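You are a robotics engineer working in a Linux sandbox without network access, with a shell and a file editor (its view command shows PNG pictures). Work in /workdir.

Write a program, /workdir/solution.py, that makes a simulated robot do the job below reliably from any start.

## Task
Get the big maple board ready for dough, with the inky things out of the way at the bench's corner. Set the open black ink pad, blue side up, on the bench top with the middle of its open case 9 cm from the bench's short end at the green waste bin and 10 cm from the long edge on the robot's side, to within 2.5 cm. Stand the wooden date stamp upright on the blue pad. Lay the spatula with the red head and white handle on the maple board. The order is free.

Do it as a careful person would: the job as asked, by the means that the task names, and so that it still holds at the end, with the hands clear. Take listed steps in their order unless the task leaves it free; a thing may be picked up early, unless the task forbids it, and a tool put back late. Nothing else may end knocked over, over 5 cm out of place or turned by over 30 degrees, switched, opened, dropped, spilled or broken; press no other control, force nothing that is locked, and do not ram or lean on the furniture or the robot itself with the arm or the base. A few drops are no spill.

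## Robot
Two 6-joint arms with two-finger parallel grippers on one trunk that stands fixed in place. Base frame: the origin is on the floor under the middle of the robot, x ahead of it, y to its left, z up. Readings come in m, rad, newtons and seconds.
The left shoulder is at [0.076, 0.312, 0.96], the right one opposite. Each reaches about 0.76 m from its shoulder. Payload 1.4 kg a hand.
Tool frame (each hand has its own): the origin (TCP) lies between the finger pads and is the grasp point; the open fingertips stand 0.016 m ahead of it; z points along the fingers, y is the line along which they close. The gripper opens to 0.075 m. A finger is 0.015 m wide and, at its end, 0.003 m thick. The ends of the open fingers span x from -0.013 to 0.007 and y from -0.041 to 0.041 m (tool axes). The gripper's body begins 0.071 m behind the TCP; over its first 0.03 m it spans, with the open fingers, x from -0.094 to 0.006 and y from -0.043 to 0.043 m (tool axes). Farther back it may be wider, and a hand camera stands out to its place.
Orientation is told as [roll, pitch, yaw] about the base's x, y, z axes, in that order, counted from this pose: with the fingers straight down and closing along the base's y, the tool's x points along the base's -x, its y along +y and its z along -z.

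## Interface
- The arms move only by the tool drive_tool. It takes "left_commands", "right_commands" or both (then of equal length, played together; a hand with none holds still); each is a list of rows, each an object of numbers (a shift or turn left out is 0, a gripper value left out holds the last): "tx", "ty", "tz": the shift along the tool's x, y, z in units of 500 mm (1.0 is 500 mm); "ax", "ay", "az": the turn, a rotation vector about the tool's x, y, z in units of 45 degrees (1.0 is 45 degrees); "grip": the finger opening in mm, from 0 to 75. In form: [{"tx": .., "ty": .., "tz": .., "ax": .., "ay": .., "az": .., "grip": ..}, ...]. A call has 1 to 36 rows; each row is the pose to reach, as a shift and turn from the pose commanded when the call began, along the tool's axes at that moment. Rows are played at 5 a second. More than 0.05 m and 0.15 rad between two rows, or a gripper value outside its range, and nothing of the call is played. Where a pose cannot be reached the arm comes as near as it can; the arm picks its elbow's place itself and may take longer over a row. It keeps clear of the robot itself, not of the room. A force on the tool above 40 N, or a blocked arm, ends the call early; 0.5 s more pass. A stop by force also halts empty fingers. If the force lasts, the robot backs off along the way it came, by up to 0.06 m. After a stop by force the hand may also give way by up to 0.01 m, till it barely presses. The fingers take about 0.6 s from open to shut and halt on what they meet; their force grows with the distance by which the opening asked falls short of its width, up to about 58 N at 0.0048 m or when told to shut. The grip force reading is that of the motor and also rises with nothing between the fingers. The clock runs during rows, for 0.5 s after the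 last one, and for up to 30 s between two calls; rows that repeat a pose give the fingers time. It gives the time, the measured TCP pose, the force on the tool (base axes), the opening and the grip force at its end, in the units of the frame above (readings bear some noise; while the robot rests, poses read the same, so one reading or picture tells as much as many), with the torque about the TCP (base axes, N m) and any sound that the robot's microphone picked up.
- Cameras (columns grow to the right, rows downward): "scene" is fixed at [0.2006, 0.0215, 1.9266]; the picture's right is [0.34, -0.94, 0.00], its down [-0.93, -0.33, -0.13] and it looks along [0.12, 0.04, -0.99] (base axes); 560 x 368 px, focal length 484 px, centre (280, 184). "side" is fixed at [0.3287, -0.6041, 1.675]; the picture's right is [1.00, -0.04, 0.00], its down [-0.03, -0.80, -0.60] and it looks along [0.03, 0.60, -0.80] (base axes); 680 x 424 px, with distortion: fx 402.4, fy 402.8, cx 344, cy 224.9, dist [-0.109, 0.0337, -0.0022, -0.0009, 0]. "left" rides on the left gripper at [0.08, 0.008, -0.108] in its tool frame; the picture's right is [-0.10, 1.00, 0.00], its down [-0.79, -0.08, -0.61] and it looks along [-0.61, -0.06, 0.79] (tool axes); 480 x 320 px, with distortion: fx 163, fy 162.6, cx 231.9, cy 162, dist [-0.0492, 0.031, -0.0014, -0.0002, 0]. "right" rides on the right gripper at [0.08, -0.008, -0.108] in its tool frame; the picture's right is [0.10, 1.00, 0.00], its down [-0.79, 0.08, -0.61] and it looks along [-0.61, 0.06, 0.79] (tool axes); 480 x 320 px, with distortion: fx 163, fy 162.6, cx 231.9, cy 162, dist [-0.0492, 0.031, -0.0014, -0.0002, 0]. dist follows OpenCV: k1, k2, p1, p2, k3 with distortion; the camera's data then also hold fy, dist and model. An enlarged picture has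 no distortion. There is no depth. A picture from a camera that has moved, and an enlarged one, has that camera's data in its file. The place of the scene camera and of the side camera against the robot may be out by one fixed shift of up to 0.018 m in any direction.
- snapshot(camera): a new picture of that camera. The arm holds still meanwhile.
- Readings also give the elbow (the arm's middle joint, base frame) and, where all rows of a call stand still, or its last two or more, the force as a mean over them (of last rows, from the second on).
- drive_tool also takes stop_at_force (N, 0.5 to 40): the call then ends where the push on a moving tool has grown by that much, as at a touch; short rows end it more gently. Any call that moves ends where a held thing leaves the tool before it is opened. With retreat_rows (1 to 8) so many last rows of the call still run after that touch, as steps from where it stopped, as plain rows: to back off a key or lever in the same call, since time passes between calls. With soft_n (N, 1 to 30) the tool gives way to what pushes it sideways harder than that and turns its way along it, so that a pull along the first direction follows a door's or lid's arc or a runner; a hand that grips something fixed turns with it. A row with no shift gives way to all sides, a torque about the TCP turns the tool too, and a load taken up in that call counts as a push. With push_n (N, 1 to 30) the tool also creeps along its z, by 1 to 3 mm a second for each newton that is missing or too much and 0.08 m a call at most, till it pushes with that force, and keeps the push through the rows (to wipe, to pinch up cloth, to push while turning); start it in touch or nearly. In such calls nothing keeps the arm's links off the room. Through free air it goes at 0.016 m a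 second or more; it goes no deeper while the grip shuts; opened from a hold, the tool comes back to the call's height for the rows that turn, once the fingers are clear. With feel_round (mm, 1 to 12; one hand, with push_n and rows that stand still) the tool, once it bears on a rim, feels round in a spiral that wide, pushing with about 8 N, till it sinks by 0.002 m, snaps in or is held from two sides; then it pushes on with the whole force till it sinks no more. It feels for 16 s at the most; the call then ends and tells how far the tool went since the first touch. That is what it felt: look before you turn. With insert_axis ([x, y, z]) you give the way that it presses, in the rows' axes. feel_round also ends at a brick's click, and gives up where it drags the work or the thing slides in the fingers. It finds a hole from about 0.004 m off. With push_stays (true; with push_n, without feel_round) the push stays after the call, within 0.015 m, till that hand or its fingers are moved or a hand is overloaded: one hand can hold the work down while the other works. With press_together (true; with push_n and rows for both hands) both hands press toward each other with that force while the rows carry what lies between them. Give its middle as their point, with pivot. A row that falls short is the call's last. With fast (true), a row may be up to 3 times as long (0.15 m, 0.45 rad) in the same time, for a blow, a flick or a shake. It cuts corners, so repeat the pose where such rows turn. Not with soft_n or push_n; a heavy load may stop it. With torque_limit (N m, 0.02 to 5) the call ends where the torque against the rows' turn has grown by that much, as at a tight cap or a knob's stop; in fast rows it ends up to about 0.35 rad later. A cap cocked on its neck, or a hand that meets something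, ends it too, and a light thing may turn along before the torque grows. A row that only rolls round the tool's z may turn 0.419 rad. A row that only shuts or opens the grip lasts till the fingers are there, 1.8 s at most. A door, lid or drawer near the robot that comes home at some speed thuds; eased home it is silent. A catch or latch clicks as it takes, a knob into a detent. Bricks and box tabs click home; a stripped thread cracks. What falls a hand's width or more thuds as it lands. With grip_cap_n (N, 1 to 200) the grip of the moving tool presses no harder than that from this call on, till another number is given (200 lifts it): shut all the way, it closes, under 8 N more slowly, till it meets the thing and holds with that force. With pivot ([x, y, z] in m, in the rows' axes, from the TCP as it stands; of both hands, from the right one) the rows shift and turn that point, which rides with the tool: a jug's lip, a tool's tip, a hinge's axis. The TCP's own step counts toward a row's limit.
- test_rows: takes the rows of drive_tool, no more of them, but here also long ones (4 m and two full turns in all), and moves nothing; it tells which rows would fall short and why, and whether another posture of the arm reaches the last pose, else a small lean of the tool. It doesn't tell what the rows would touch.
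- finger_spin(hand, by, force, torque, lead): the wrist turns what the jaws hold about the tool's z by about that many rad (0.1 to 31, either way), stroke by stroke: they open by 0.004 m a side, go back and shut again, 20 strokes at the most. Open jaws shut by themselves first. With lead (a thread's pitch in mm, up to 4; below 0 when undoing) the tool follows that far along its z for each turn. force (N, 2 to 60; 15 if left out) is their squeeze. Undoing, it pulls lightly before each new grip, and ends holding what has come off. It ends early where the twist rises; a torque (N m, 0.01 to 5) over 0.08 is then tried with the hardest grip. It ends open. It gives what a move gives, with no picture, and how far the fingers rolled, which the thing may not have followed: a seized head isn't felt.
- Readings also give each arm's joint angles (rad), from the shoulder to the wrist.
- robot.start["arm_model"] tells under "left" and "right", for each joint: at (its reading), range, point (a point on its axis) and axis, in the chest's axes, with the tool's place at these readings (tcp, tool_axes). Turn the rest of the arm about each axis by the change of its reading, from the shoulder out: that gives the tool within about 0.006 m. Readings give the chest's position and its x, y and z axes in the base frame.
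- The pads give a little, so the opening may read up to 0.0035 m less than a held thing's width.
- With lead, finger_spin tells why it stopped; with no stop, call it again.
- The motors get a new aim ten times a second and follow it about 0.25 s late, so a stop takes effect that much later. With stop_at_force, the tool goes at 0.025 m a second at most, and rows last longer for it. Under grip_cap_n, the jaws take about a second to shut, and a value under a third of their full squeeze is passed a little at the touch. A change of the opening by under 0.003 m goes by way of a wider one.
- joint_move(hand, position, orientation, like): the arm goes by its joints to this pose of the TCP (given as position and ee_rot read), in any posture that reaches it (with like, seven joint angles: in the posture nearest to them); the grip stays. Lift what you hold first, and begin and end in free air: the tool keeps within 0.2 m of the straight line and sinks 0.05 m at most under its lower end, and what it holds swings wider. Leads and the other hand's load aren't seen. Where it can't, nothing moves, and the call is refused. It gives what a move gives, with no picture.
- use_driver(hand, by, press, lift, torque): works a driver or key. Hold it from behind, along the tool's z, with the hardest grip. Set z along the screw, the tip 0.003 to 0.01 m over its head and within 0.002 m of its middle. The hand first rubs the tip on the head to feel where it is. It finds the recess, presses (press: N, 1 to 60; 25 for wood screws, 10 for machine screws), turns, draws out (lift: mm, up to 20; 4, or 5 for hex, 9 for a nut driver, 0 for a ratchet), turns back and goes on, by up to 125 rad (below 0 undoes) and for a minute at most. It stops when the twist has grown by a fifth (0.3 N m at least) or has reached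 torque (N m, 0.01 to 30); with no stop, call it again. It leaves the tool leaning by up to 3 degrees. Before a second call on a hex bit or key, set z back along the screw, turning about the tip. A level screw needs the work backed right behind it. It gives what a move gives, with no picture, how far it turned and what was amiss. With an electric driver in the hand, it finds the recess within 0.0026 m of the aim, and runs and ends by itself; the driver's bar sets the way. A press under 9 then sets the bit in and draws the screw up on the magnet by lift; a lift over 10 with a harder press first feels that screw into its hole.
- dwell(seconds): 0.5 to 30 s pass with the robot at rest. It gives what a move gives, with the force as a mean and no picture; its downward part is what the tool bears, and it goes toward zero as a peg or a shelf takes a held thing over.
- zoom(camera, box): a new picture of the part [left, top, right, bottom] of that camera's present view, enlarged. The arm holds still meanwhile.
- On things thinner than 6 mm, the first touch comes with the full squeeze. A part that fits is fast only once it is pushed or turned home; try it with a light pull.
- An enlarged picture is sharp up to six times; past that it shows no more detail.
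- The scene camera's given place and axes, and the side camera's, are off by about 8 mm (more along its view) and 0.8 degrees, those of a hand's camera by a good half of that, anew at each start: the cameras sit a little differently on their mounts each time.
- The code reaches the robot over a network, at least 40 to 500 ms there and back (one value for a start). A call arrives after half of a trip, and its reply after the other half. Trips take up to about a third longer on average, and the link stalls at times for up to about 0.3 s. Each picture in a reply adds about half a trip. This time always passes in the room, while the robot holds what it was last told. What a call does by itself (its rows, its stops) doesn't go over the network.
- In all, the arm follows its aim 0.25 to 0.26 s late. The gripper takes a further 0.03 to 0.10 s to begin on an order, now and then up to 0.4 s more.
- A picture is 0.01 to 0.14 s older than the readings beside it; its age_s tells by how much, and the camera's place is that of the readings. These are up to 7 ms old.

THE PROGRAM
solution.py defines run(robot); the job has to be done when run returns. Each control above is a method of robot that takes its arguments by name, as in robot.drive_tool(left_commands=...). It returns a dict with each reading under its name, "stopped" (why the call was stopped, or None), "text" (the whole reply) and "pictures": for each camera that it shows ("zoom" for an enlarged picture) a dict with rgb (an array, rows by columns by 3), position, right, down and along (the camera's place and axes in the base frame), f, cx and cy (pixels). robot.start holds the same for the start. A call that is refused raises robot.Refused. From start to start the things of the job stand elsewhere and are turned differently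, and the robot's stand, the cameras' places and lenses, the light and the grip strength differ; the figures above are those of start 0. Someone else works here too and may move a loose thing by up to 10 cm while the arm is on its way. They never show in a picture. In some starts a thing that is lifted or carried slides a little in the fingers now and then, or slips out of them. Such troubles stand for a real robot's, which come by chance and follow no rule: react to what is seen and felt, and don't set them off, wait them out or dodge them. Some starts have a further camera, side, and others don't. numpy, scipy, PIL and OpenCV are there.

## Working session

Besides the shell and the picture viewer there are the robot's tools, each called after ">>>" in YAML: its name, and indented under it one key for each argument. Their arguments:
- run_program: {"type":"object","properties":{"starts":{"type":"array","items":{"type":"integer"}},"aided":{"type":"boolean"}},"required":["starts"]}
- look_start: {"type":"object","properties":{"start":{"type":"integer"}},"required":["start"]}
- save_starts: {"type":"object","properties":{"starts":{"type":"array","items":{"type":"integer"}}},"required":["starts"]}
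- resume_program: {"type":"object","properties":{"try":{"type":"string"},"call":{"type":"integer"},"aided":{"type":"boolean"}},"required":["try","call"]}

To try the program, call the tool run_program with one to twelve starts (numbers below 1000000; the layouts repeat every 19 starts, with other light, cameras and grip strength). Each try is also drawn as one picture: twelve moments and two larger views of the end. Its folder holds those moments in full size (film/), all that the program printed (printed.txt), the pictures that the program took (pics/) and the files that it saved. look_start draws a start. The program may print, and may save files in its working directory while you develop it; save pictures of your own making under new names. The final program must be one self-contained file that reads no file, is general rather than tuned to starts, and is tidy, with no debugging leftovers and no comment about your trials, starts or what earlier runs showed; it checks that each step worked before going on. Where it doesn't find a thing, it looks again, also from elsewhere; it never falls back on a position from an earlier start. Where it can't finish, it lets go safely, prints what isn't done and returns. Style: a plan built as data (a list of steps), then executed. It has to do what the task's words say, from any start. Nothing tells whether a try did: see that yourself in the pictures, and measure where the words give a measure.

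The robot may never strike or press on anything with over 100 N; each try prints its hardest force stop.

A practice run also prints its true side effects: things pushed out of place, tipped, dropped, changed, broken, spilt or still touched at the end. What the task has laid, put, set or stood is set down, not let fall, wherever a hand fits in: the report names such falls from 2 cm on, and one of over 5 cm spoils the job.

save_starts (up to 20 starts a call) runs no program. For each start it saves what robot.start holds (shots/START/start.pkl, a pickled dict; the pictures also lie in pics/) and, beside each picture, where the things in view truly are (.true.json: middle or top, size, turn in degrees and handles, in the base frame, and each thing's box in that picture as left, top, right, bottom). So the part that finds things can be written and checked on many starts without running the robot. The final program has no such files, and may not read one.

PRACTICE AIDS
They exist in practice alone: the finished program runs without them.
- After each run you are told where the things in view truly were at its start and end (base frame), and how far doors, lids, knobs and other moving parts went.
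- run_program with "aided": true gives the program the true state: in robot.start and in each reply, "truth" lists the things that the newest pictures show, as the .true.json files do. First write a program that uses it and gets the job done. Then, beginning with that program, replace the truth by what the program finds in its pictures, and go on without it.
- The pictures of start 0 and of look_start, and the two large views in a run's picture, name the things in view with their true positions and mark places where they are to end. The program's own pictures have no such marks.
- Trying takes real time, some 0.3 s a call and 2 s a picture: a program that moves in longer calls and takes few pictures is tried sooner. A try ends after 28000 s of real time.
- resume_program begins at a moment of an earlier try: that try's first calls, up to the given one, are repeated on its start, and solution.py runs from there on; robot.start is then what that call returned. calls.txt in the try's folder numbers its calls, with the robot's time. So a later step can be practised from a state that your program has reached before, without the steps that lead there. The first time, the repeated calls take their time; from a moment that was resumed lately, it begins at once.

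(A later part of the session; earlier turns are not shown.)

```bash
cd /workdir; sed -n '13,150p' runs/013_start0/log.txt | sed 's/TRUE.*tilt/T/; s/ F \[.*\] gap/ g/' | cut -c1-150
```

```text
[13] spot ink pad scene 0.93/1.00 err (9 4 -0 | -0.0 0.0 0.5) T 0 z [0.91, 0.926]
[14] spot date stamp scene 0.84/1.00 err (8 1 -1 | -0.0 -0.0 0.0) T 0 z [0.91, 0.988]
[14] spot spatula scene 0.86/1.00 err (11 -1 -0 | 0.0 -0.0 0.3) T 0 z [0.88, 0.888]
[14] choose ink pad right 0.9 [ 0.521 -0.099  0.929] h0 l26 r-0 > [ 0.376 -0.256  0.899] h-0 l26 r0 
[15]    play r 25 [ 0.487 -0.102  1.048] h1 l28 r1 lag (-2 -0 -2 | 0.2 0.2 0.4) g 0.0751 0.2
[16] sight ink pad 0.95/1.00 err (-1 14 0 | 0.0 -0.0 2.8) corr (0 0 -5 | -1.4 4.4 0.0) T 0 z [0.91, 0.926]
[16] choose ink pad right 0.9 [ 0.513 -0.09   0.929] h3 l26 r0 > [ 0.376 -0.256  0.899] h-0 l26 r0 
[17]    play r 7 [ 0.5   -0.093  0.971] h2 l30 r1 lag (0 -3 -6 | -0.2 0.8 -0.5) g 0.0751 0.1
[18]    play r 2 [ 0.499 -0.09   0.972] h3 l30 r1 lag (-1 -2 -10 | -0.4 1.4 -0.4) g 0.0751 0.0
[19] sight ink pad 0.93/0.86 err (-0 14 0 | 0.0 0.0 3.1) corr (0 0 -10 | -2.0 4.6 0.0) T 0 z [0.91, 0.926]
[19] choose ink pad right 0.9 [ 0.514 -0.09   0.929] h3 l26 r0 > [ 0.376 -0.256  0.899] h-0 l26 r0 
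[20]    play r 5 [ 0.512 -0.087  0.966] h3 l32 r2 lag (-2 1 5 | -0.2 -0.1 -0.4) g 0.0278 0.0
[21]    play r 3 [ 0.515 -0.089  0.958] h4 l31 r2 lag (-1 2 6 | 0.2 -0.6 -0.0) g 0.0278 0.1
[22]    play r 2 [ 0.515 -0.089  0.954] h3 l31 r2 lag (-1 3 4 | 0.4 -0.6 0.2) g 0.0278 0.1
[23] sight ink pad 0.90/0.87 err (2 12 0 | 0.0 0.0 2.4) corr (0 0 -9 | -2.2 4.3 0.0) T 0 z [0.91, 0.926]
[24]    play r 3 [ 0.517 -0.092  0.948] h3 l31 r2 lag (-1 2 7 | 0.0 -0.7 0.4) g 0.0278 0.0
[25]    play r 2 [ 0.516 -0.093  0.943] h3 l30 r2 lag (-1 1 6 | 0.0 -0.5 0.3) g 0.0278 0.0
[26]    play r 2 [ 0.518 -0.092  0.942] h3 l31 r2 lag (1 1 9 | 0.2 -0.7 0.3) g 0.0278 0.0
[27]    play r 2 [ 0.518 -0.092  0.942] h3 l31 r2 lag (2 1 12 | 0.4 -1.0 0.2) g 0.0278 0.1
[28]    play r 2 [ 0.521 -0.09   0.941] h3 l32 r3 lag (6 4 16 | 1.0 -2.2 0.3) g 0.0278 0.1
[29]    play r 3 [ 0.521 -0.09   0.942] h3 l32 r3 lag (5 3 9 | 1.0 -2.2 0.3) g 0.0278 0.4
[29] touched (5 2 4 | 0.8 -1.6 0.3)
[30]    play r 4 [ 0.52  -0.09   0.942] h3 l32 r3 lag (5 3 10 | 0.9 -1.8 -0.0) g 0.0019 58.0
[31]    play r 5 [ 0.516 -0.093  0.953] h3 l30 r2 lag (-4 -1 -4 | -0.5 0.8 -0.0) g 0.0019 58.6
[32]    play r 3 [ 0.52  -0.09   0.962] h3 l32 r3 lag (-4 -0 -3 | -0.5 0.8 0.0) g 0.0019 58.6
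[33] hold ink pad 0.90/0.72 change (3 3 1 | -0.8 -0.6 -1.4) tilt 1.0 err (-1 13 3 | -0.9 -0.4 1.1) T 0 z [0.928, 0.945]
[34]    play r 19 [ 0.38  -0.258  0.962] h2 l31 r3 lag (-3 -0 -2 | -0.5 1.3 0.1) g 0.0019 58.2
[35] hold ink pad 0.95/0.72 change (-0 -1 1 | 0.3 0.7 1.4) tilt 1.3 err (2 3 6 | 0.2 1.3 2.5) T 3 z [0.926, 0.952]
[36]    play r 6 [ 0.379 -0.257  0.932] h0 l32 r3 lag (-2 -1 2 | -0.3 0.4 0.1) g 0.0019 57.8
[37]    play r 2 [ 0.378 -0.256  0.927] h1 l32 r3 lag (-3 -1 2 | -0.2 0.3 0.4) g 0.0019 57.9
[38] hold ink pad 0.92/0.72 change (0 0 0 | 0.7 0.3 0.3) tilt 0.8 err (1 6 4 | 0.8 0.1 3.6) T 3 z [0.893, 0.915]
[39]    play r 2 [ 0.377 -0.257  0.925] h-0 l32 r3 lag (-3 -1 -0 | -0.1 0.7 0.2) g 0.0019 57.9
[40]    play r 3 [ 0.377 -0.258  0.918] h-0 l32 r3 lag (-2 -2 1 | -0.1 0.5 0.2) g 0.0019 58.1
[41]    play r 2 [ 0.377 -0.257  0.914] h-0 l32 r3 lag (-2 -2 2 | -0.1 0.5 0.2) g 0.0019 57.9
[42]    play r 2 [ 0.378 -0.257  0.912] h-0 l32 r3 lag (-2 -1 4 | -0.2 0.2 0.2) g 0.0019 57.7
[43]    play r 2 [ 0.378 -0.257  0.912] h-0 l32 r3 lag (-1 -1 8 | -0.2 0.2 0.2) g 0.0019 57.9
[44]    play r 2 [ 0.381 -0.256  0.912] h0 l33 r3 lag (2 -1 12 | -0.0 -0.9 0.2) g 0.0019 57.6
[45]    play r 3 [ 0.382 -0.256  0.913] h0 l34 r3 lag (2 -1 4 | -0.0 -1.0 0.2) g 0.0019 58.2
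[45] touched (4 1 2 | 0.3 -1.5 0.1)
[46]    play r 4 [ 0.381 -0.256  0.912] h0 l33 r3 lag (2 -1 3 | 0.1 -0.9 0.2) g 0.0138 0.2
[47]    play r 9 [ 0.367 -0.256  0.957] h0 l33 r3 lag (-1 -1 -5 | -0.2 0.8 0.3) g 0.0138 0.0
[48] sight ink pad 0.95/0.88 err (2 6 0 | -0.0 0.0 2.8) corr (0 0 -10 | -0.6 4.9 0.0) T 0 z [0.88, 0.896]
[49]    play r 7 [ 0.368 -0.256  1.059] h0 l34 r3 lag (-1 -1 0 | -0.2 -0.8 0.1) g 0.0138 0.1
[50]    play r 19 [-0.03  -0.545  1.081] h-110 l21 r4 lag (-1 -1 1 | -0.5 0.3 0.0) g 0.0138 0.0
[51] spot ink pad scene 0.94/1.00 err (11 5 -0 | 0.0 -0.0 1.0) T 0 z [0.88, 0.896]
[52] spot date stamp scene 0.84/1.00 err (8 1 -0 | -0.0 -0.0 -0.1) T 0 z [0.91, 0.988]
[52] spot spatula scene 0.86/1.00 err (11 -1 -0 | 0.0 -0.0 0.3) T 0 z [0.88, 0.888]
[52] choose date stamp right 0.1 [0.51  0.068 0.972] h51 l40 r-0 > [ 0.44  -0.202  0.956] h-60 l40 r-0 
[53]    play r 29 [0.481 0.038 1.064] h51 l44 r-4 lag (-4 0 4 | 0.2 -0.3 -0.2) g 0.0138 0.1
[54] sight date stamp 0.80/1.00 err (-2 15 0 | 0.0 0.0 1.8) corr (0 0 -17 | -2.6 5.0 0.0) T 0 z [0.91, 0.988]
[54] choose date stamp right 0.1 [0.5   0.082 0.972] h53 l40 r0 > [ 0.44  -0.202  0.956] h-60 l40 r-0 
[55]    play r 4 [0.488 0.066 1.029] h52 l45 r-3 lag (-1 -2 3 | 0.0 -0.5 -0.3) g 0.0138 0.0
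[56] sight date stamp 0.84/0.96 err (-4 17 0 | 0.0 0.0 2.2) corr (0 0 -18 | -3.3 4.9 0.0) T 0 z [0.91, 0.988]
[56] choose date stamp right 0.1 [0.498 0.084 0.972] h53 l40 r0 > [ 0.44  -0.202  0.956] h-60 l40 r-0 
[57]    play r 7 [0.498 0.082 0.999] h53 l46 r-2 lag (-0 -2 9 | 0.1 -0.6 -0.2) g 0.0702 0.1
[58]    play r 2 [0.499 0.084 0.989] h53 l46 r-2 lag (1 -2 7 | 0.1 -0.7 -0.1) g 0.0702 0.1
[59] sight date stamp 0.84/1.00 err (-3 18 0 | -0.0 -0.0 1.8) corr (0 0 -18 | -2.9 4.8 0.0) T 0 z [0.91, 0.988]
[60]    play r 4 [0.498 0.084 0.989] h53 l46 r-2 lag (0 -1 6 | 0.0 -0.6 -0.1) g 0.0294 58.3
[61]    play r 4 [0.499 0.084 1.004] h53 l46 r-2 lag (1 -2 3 | 0.1 -0.5 -0.2) g 0.0294 57.8
[62]    play r 2 [0.498 0.085 1.008] h53 l45 r-2 lag (0 -1 2 | -0.1 -0.3 -0.1) g 0.0294 57.7
[63] hold date stamp 0.82/0.81 change (-1 -1 0 | 1.2 -0.4 0.3) tilt 1.0 err (-4 16 2 | 1.0 -0.1 2.2) T 0 z [0.928, 1.007]
[65]    play r 39 [ 0.439 -0.199  1.004] h-59 l39 r5 lag (-2 3 -1 | 0.4 0.2 0.8) g 0.0294 58.3
[66] hold date stamp 0.83/0.80 change (0 -1 0 | -1.4 -0.8 -0.0) tilt 1.1 err (-3 7 -11 | -1.1 -0.1 1.7) T 2 z [0.937, 1.017]
[66] sight ink pad 0.91/0.48 err (2 6 0 | -0.0 -0.0 5.3) corr (13 1 -11 | -3.1 5.5 0.0) T 0 z [0.88, 0.896]
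[67]    play r 5 [ 0.428 -0.201  0.975] h-57 l38 r5 lag (-0 1 -4 | -0.6 0.5 -0.2) g 0.0294 57.6
[68]    play r 2 [ 0.428 -0.203  0.98 ] h-57 l38 r5 lag (-1 1 -5 | -0.7 0.8 -0.2) g 0.0294 57.9
[69] hold date stamp 0.87/0.79 change (0 -0 -0 | -0.3 -0.3 -0.8) tilt 0.5 err (10 8 -3 | -0.5 0.2 0.5) T 3 z [0.912, 0.993]
[69] sight ink pad 0.82/0.53 err (2 6 0 | -0.0 0.0 3.4) corr (11 2 -8 | -1.6 6.0 0.0) T 0 z [0.88, 0.896]
[70]    play r 2 [ 0.429 -0.204  0.98 ] h-58 l38 r6 lag (-2 2 -2 | 0.4 0.5 0.4) g 0.0294 58.4
[71]    play r 3 [ 0.43  -0.204  0.978] h-58 l38 r6 lag (-1 3 2 | 0.5 0.3 0.4) g 0.0294 57.6
[72]    play r 2 [ 0.43  -0.204  0.974] h-58 l38 r6 lag (-2 3 1 | 0.5 0.3 0.4) g 0.0294 58.0
[73]    play r 2 [ 0.43  -0.205  0.97 ] h-58 l39 r6 lag (-2 3 1 | 0.4 0.2 0.3) g 0.0294 57.6
[74]    play r 2 [ 0.43  -0.206  0.966] h-58 l39 r6 lag (-2 3 1 | 0.5 0.1 0.1) g 0.0294 58.0
[75]    play r 2 [ 0.43  -0.206  0.963] h-58 l39 r6 lag (-2 2 2 | 0.6 -0.0 0.1) g 0.0294 57.7
[76]    play r 2 [ 0.431 -0.206  0.962] h-58 l39 r6 lag (-2 2 6 | 0.5 -0.0 -0.0) g 0.0294 58.3
[77]    play r 2 [ 0.432 -0.207  0.962] h-58 l39 r6 lag (-1 2 9 | 0.3 -0.2 0.3) g 0.0294 57.8
[78]    play r 3 [ 0.432 -0.207  0.962] h-58 l39 r6 lag (-1 1 4 | 0.1 -0.3 0.2) g 0.0294 57.6
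[78] touched (1 -1 0 | 0.7 -0.6 0.3)
[79]    play r 4 [ 0.431 -0.207  0.961] h-58 l39 r6 lag (-1 1 3 | 0.1 -0.0 0.1) g 0.0694 0.0
[80]    play r 9 [ 0.424 -0.195  1.01 ] h-58 l38 r6 lag (0 -1 -3 | 0.1 0.6 0.0) g 0.0694 0.0
[81] sight date stamp 0.90/1.00 err (8 13 0 | -0.0 0.0 1.3) corr (11 2 -6 | -0.8 3.5 0.0) T 0 z [0.894, 0.972]
[82]    play r 5 [ 0.425 -0.197  1.059] h-58 l39 r7 lag (-0 1 0 | -0.2 -0.5 -0.3) g 0.0694 0.0
[83]    play r 29 [-0.041 -0.547  1.078] h-110 l21 r3 lag (-0 -1 2 | -0.6 0.4 -0.3) g 0.0694 0.0
[84] spot ink pad scene 0.94/1.00 err (10 6 -0 | 0.0 -0.0 0.5) T 0 z [0.88, 0.896]
[85] spot date stamp scene 0.92/1.00 err (13 2 -14 | 0.0 0.0 179.5) T 0 z [0.894, 0.972]
[85] spot spatula scene 0.86/1.00 err (11 -1 -0 | 0.0 -0.0 0.3) T 0 z [0.88, 0.888]
[85] choose spatula left 1.8 [0.331 0.112 0.896] h-90 l12 r0 > [0.481 0.216 0.926] h-90 l12 r0 
[86]    play l 30 [0.325 0.13  1.049] h-89 l13 r2 lag (-0 2 -1 | 0.3 -0.3 0.9) g 0.0751 0.1
[87] sight spatula 0.89/0.94 err (-2 -7 0 | -0.0 0.0 2.7) corr (0 0 -2 | 0.5 -2.3 0.0) T 0 z [0.88, 0.888]
[87] choose spatula left 1.5 [0.317 0.106 0.896] h-87 l12 r-0 > [0.48  0.216 0.926] h-87 l12 r0 
[88]    play l 9 [0.32  0.113 0.947] h-87 l13 r-2 lag (3 1 4 | -0.3 -0.6 0.2) g 0.0751 0.0
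[89] sight spatula 0.88/0.89 err (-2 -5 0 | -0.0 0.0 3.0) corr (0 0 4 | 2.0 -4.2 0.0) T 0 z [0.88, 0.888]
[89] choose spatula left 1.5 [0.317 0.107 0.896] h-87 l12 r-0 > [0.45  0.216 0.926] h-87 l12 r0 
[90]    play l 6 [0.317 0.106 0.911] h-87 l14 r-4 lag (0 -1 3 | -0.2 -0.5 -0.1) g 0.0359 0.0
[91]    play l 2 [0.317 0.106 0.909] h-87 l14 r-4 lag (1 -1 3 | -0.3 -0.5 -0.1) g 0.0359 0.0
[92] sight spatula 0.83/0.67 err (-0 0 0 | -0.0 -0.0 3.4) corr (0 0 1 | 2.9 -4.6 0.0) T 0 z [0.88, 0.888]
[93]    play l 9 [0.31  0.112 1.044] h-87 l15 r-3 lag (0 0 -3 | 0.4 0.5 -0.2) g 0.0359 0.0
[94]    play l 28 [-0.027  0.544  1.069] h110 l21 r5 lag (2 -1 -0 | -0.2 -0.2 -0.2) g 0.0359 0.0
[95] spot ink pad scene 0.94/1.00 err (10 6 -0 | 0.0 -0.0 0.5) T 0 z [0.88, 0.896]
[96] spot date stamp scene 0.92/1.00 err (13 2 -14 | 0.0 0.0 179.5) T 0 z [0.894, 0.972]
[96] spot spatula scene 0.86/1.00 err (11 -0 -0 | 0.0 -0.0 0.2) T 0 z [0.88, 0.888]
[96] TROUBLE in choose no hand can get at the spatula
[97] spot ink pad scene 0.94/1.00 err (10 6 -0 | 0.0 -0.0 0.5) T 0 z [0.88, 0.896]
[98] spot date stamp scene 0.92/1.00 err (13 1 -14 | 0.0 0.0 179.5) T 0 z [0.894, 0.972]
[98] spot spatula scene 0.87/1.00 err (11 -0 -0 | 0.0 -0.0 0.2) T 0 z [0.88, 0.888]
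[98] TROUBLE in choose no hand can get at the spatula
[99] spot ink pad scene 0.93/1.00 err (10 6 -0 | 0.0 -0.0 0.5) T 0 z [0.88, 0.896]
[100] spot date stamp scene 0.92/1.00 err (13 2 -13 | 0.0 0.0 179.5) T 0 z [0.894, 0.972]
[100] spot spatula scene 0.86/1.00 err (11 -0 -0 | 0.0 -0.0 0.2) T 0 z [0.88, 0.888]
[100] TROUBLE in choose no hand can get at the spatula
[101] spot ink pad scene 0.94/1.00 err (10 6 -0 | 0.0 -0.0 0.5) T 0 z [0.88, 0.896]
[102] spot date stamp scene 0.92/1.00 err (13 2 -13 | 0.0 0.0 179.6) T 0 z [0.894, 0.972]
[102] spot spatula scene 0.86/1.00 err (11 -0 -0 | 0.0 -0.0 0.2) T 0 z [0.88, 0.888]
[102] TROUBLE in choose no hand can get at the spatula
[103] spot ink pad scene 0.94/1.00 err (10 6 -0 | 0.0 -0.0 0.6) T 0 z [0.88, 0.896]
[104] spot date stamp scene 0.92/1.00 err (13 1 -14 | 0.0 0.0 179.5) T 0 z [0.894, 0.972]
[104] spot spatula scene 0.86/1.00 err (11 -1 -0 | 0.0 -0.0 0.2) T 0 z [0.88, 0.888]
[104] TROUBLE in choose no hand can get at the spatula
[105] spot ink pad scene 0.93/1.00 err (10 6 -0 | 0.0 -0.0 0.5) T 0 z [0.88, 0.896]
[106] spot date stamp scene 0.92/1.00 err (13 2 -14 | 0.0 0.0 179.5) T 0 z [0.894, 0.972]
[106] spot spatula scene 0.86/1.00 err (11 -0 -0 | 0.0 -0.0 0.2) T 0 z [0.88, 0.888]
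[106] END t None pad [15.  2.  0.] yaw -3 stamp [-4. -0.  0.] yaw 4 tilt 0 spatula [-169. -100.  -30.]
```

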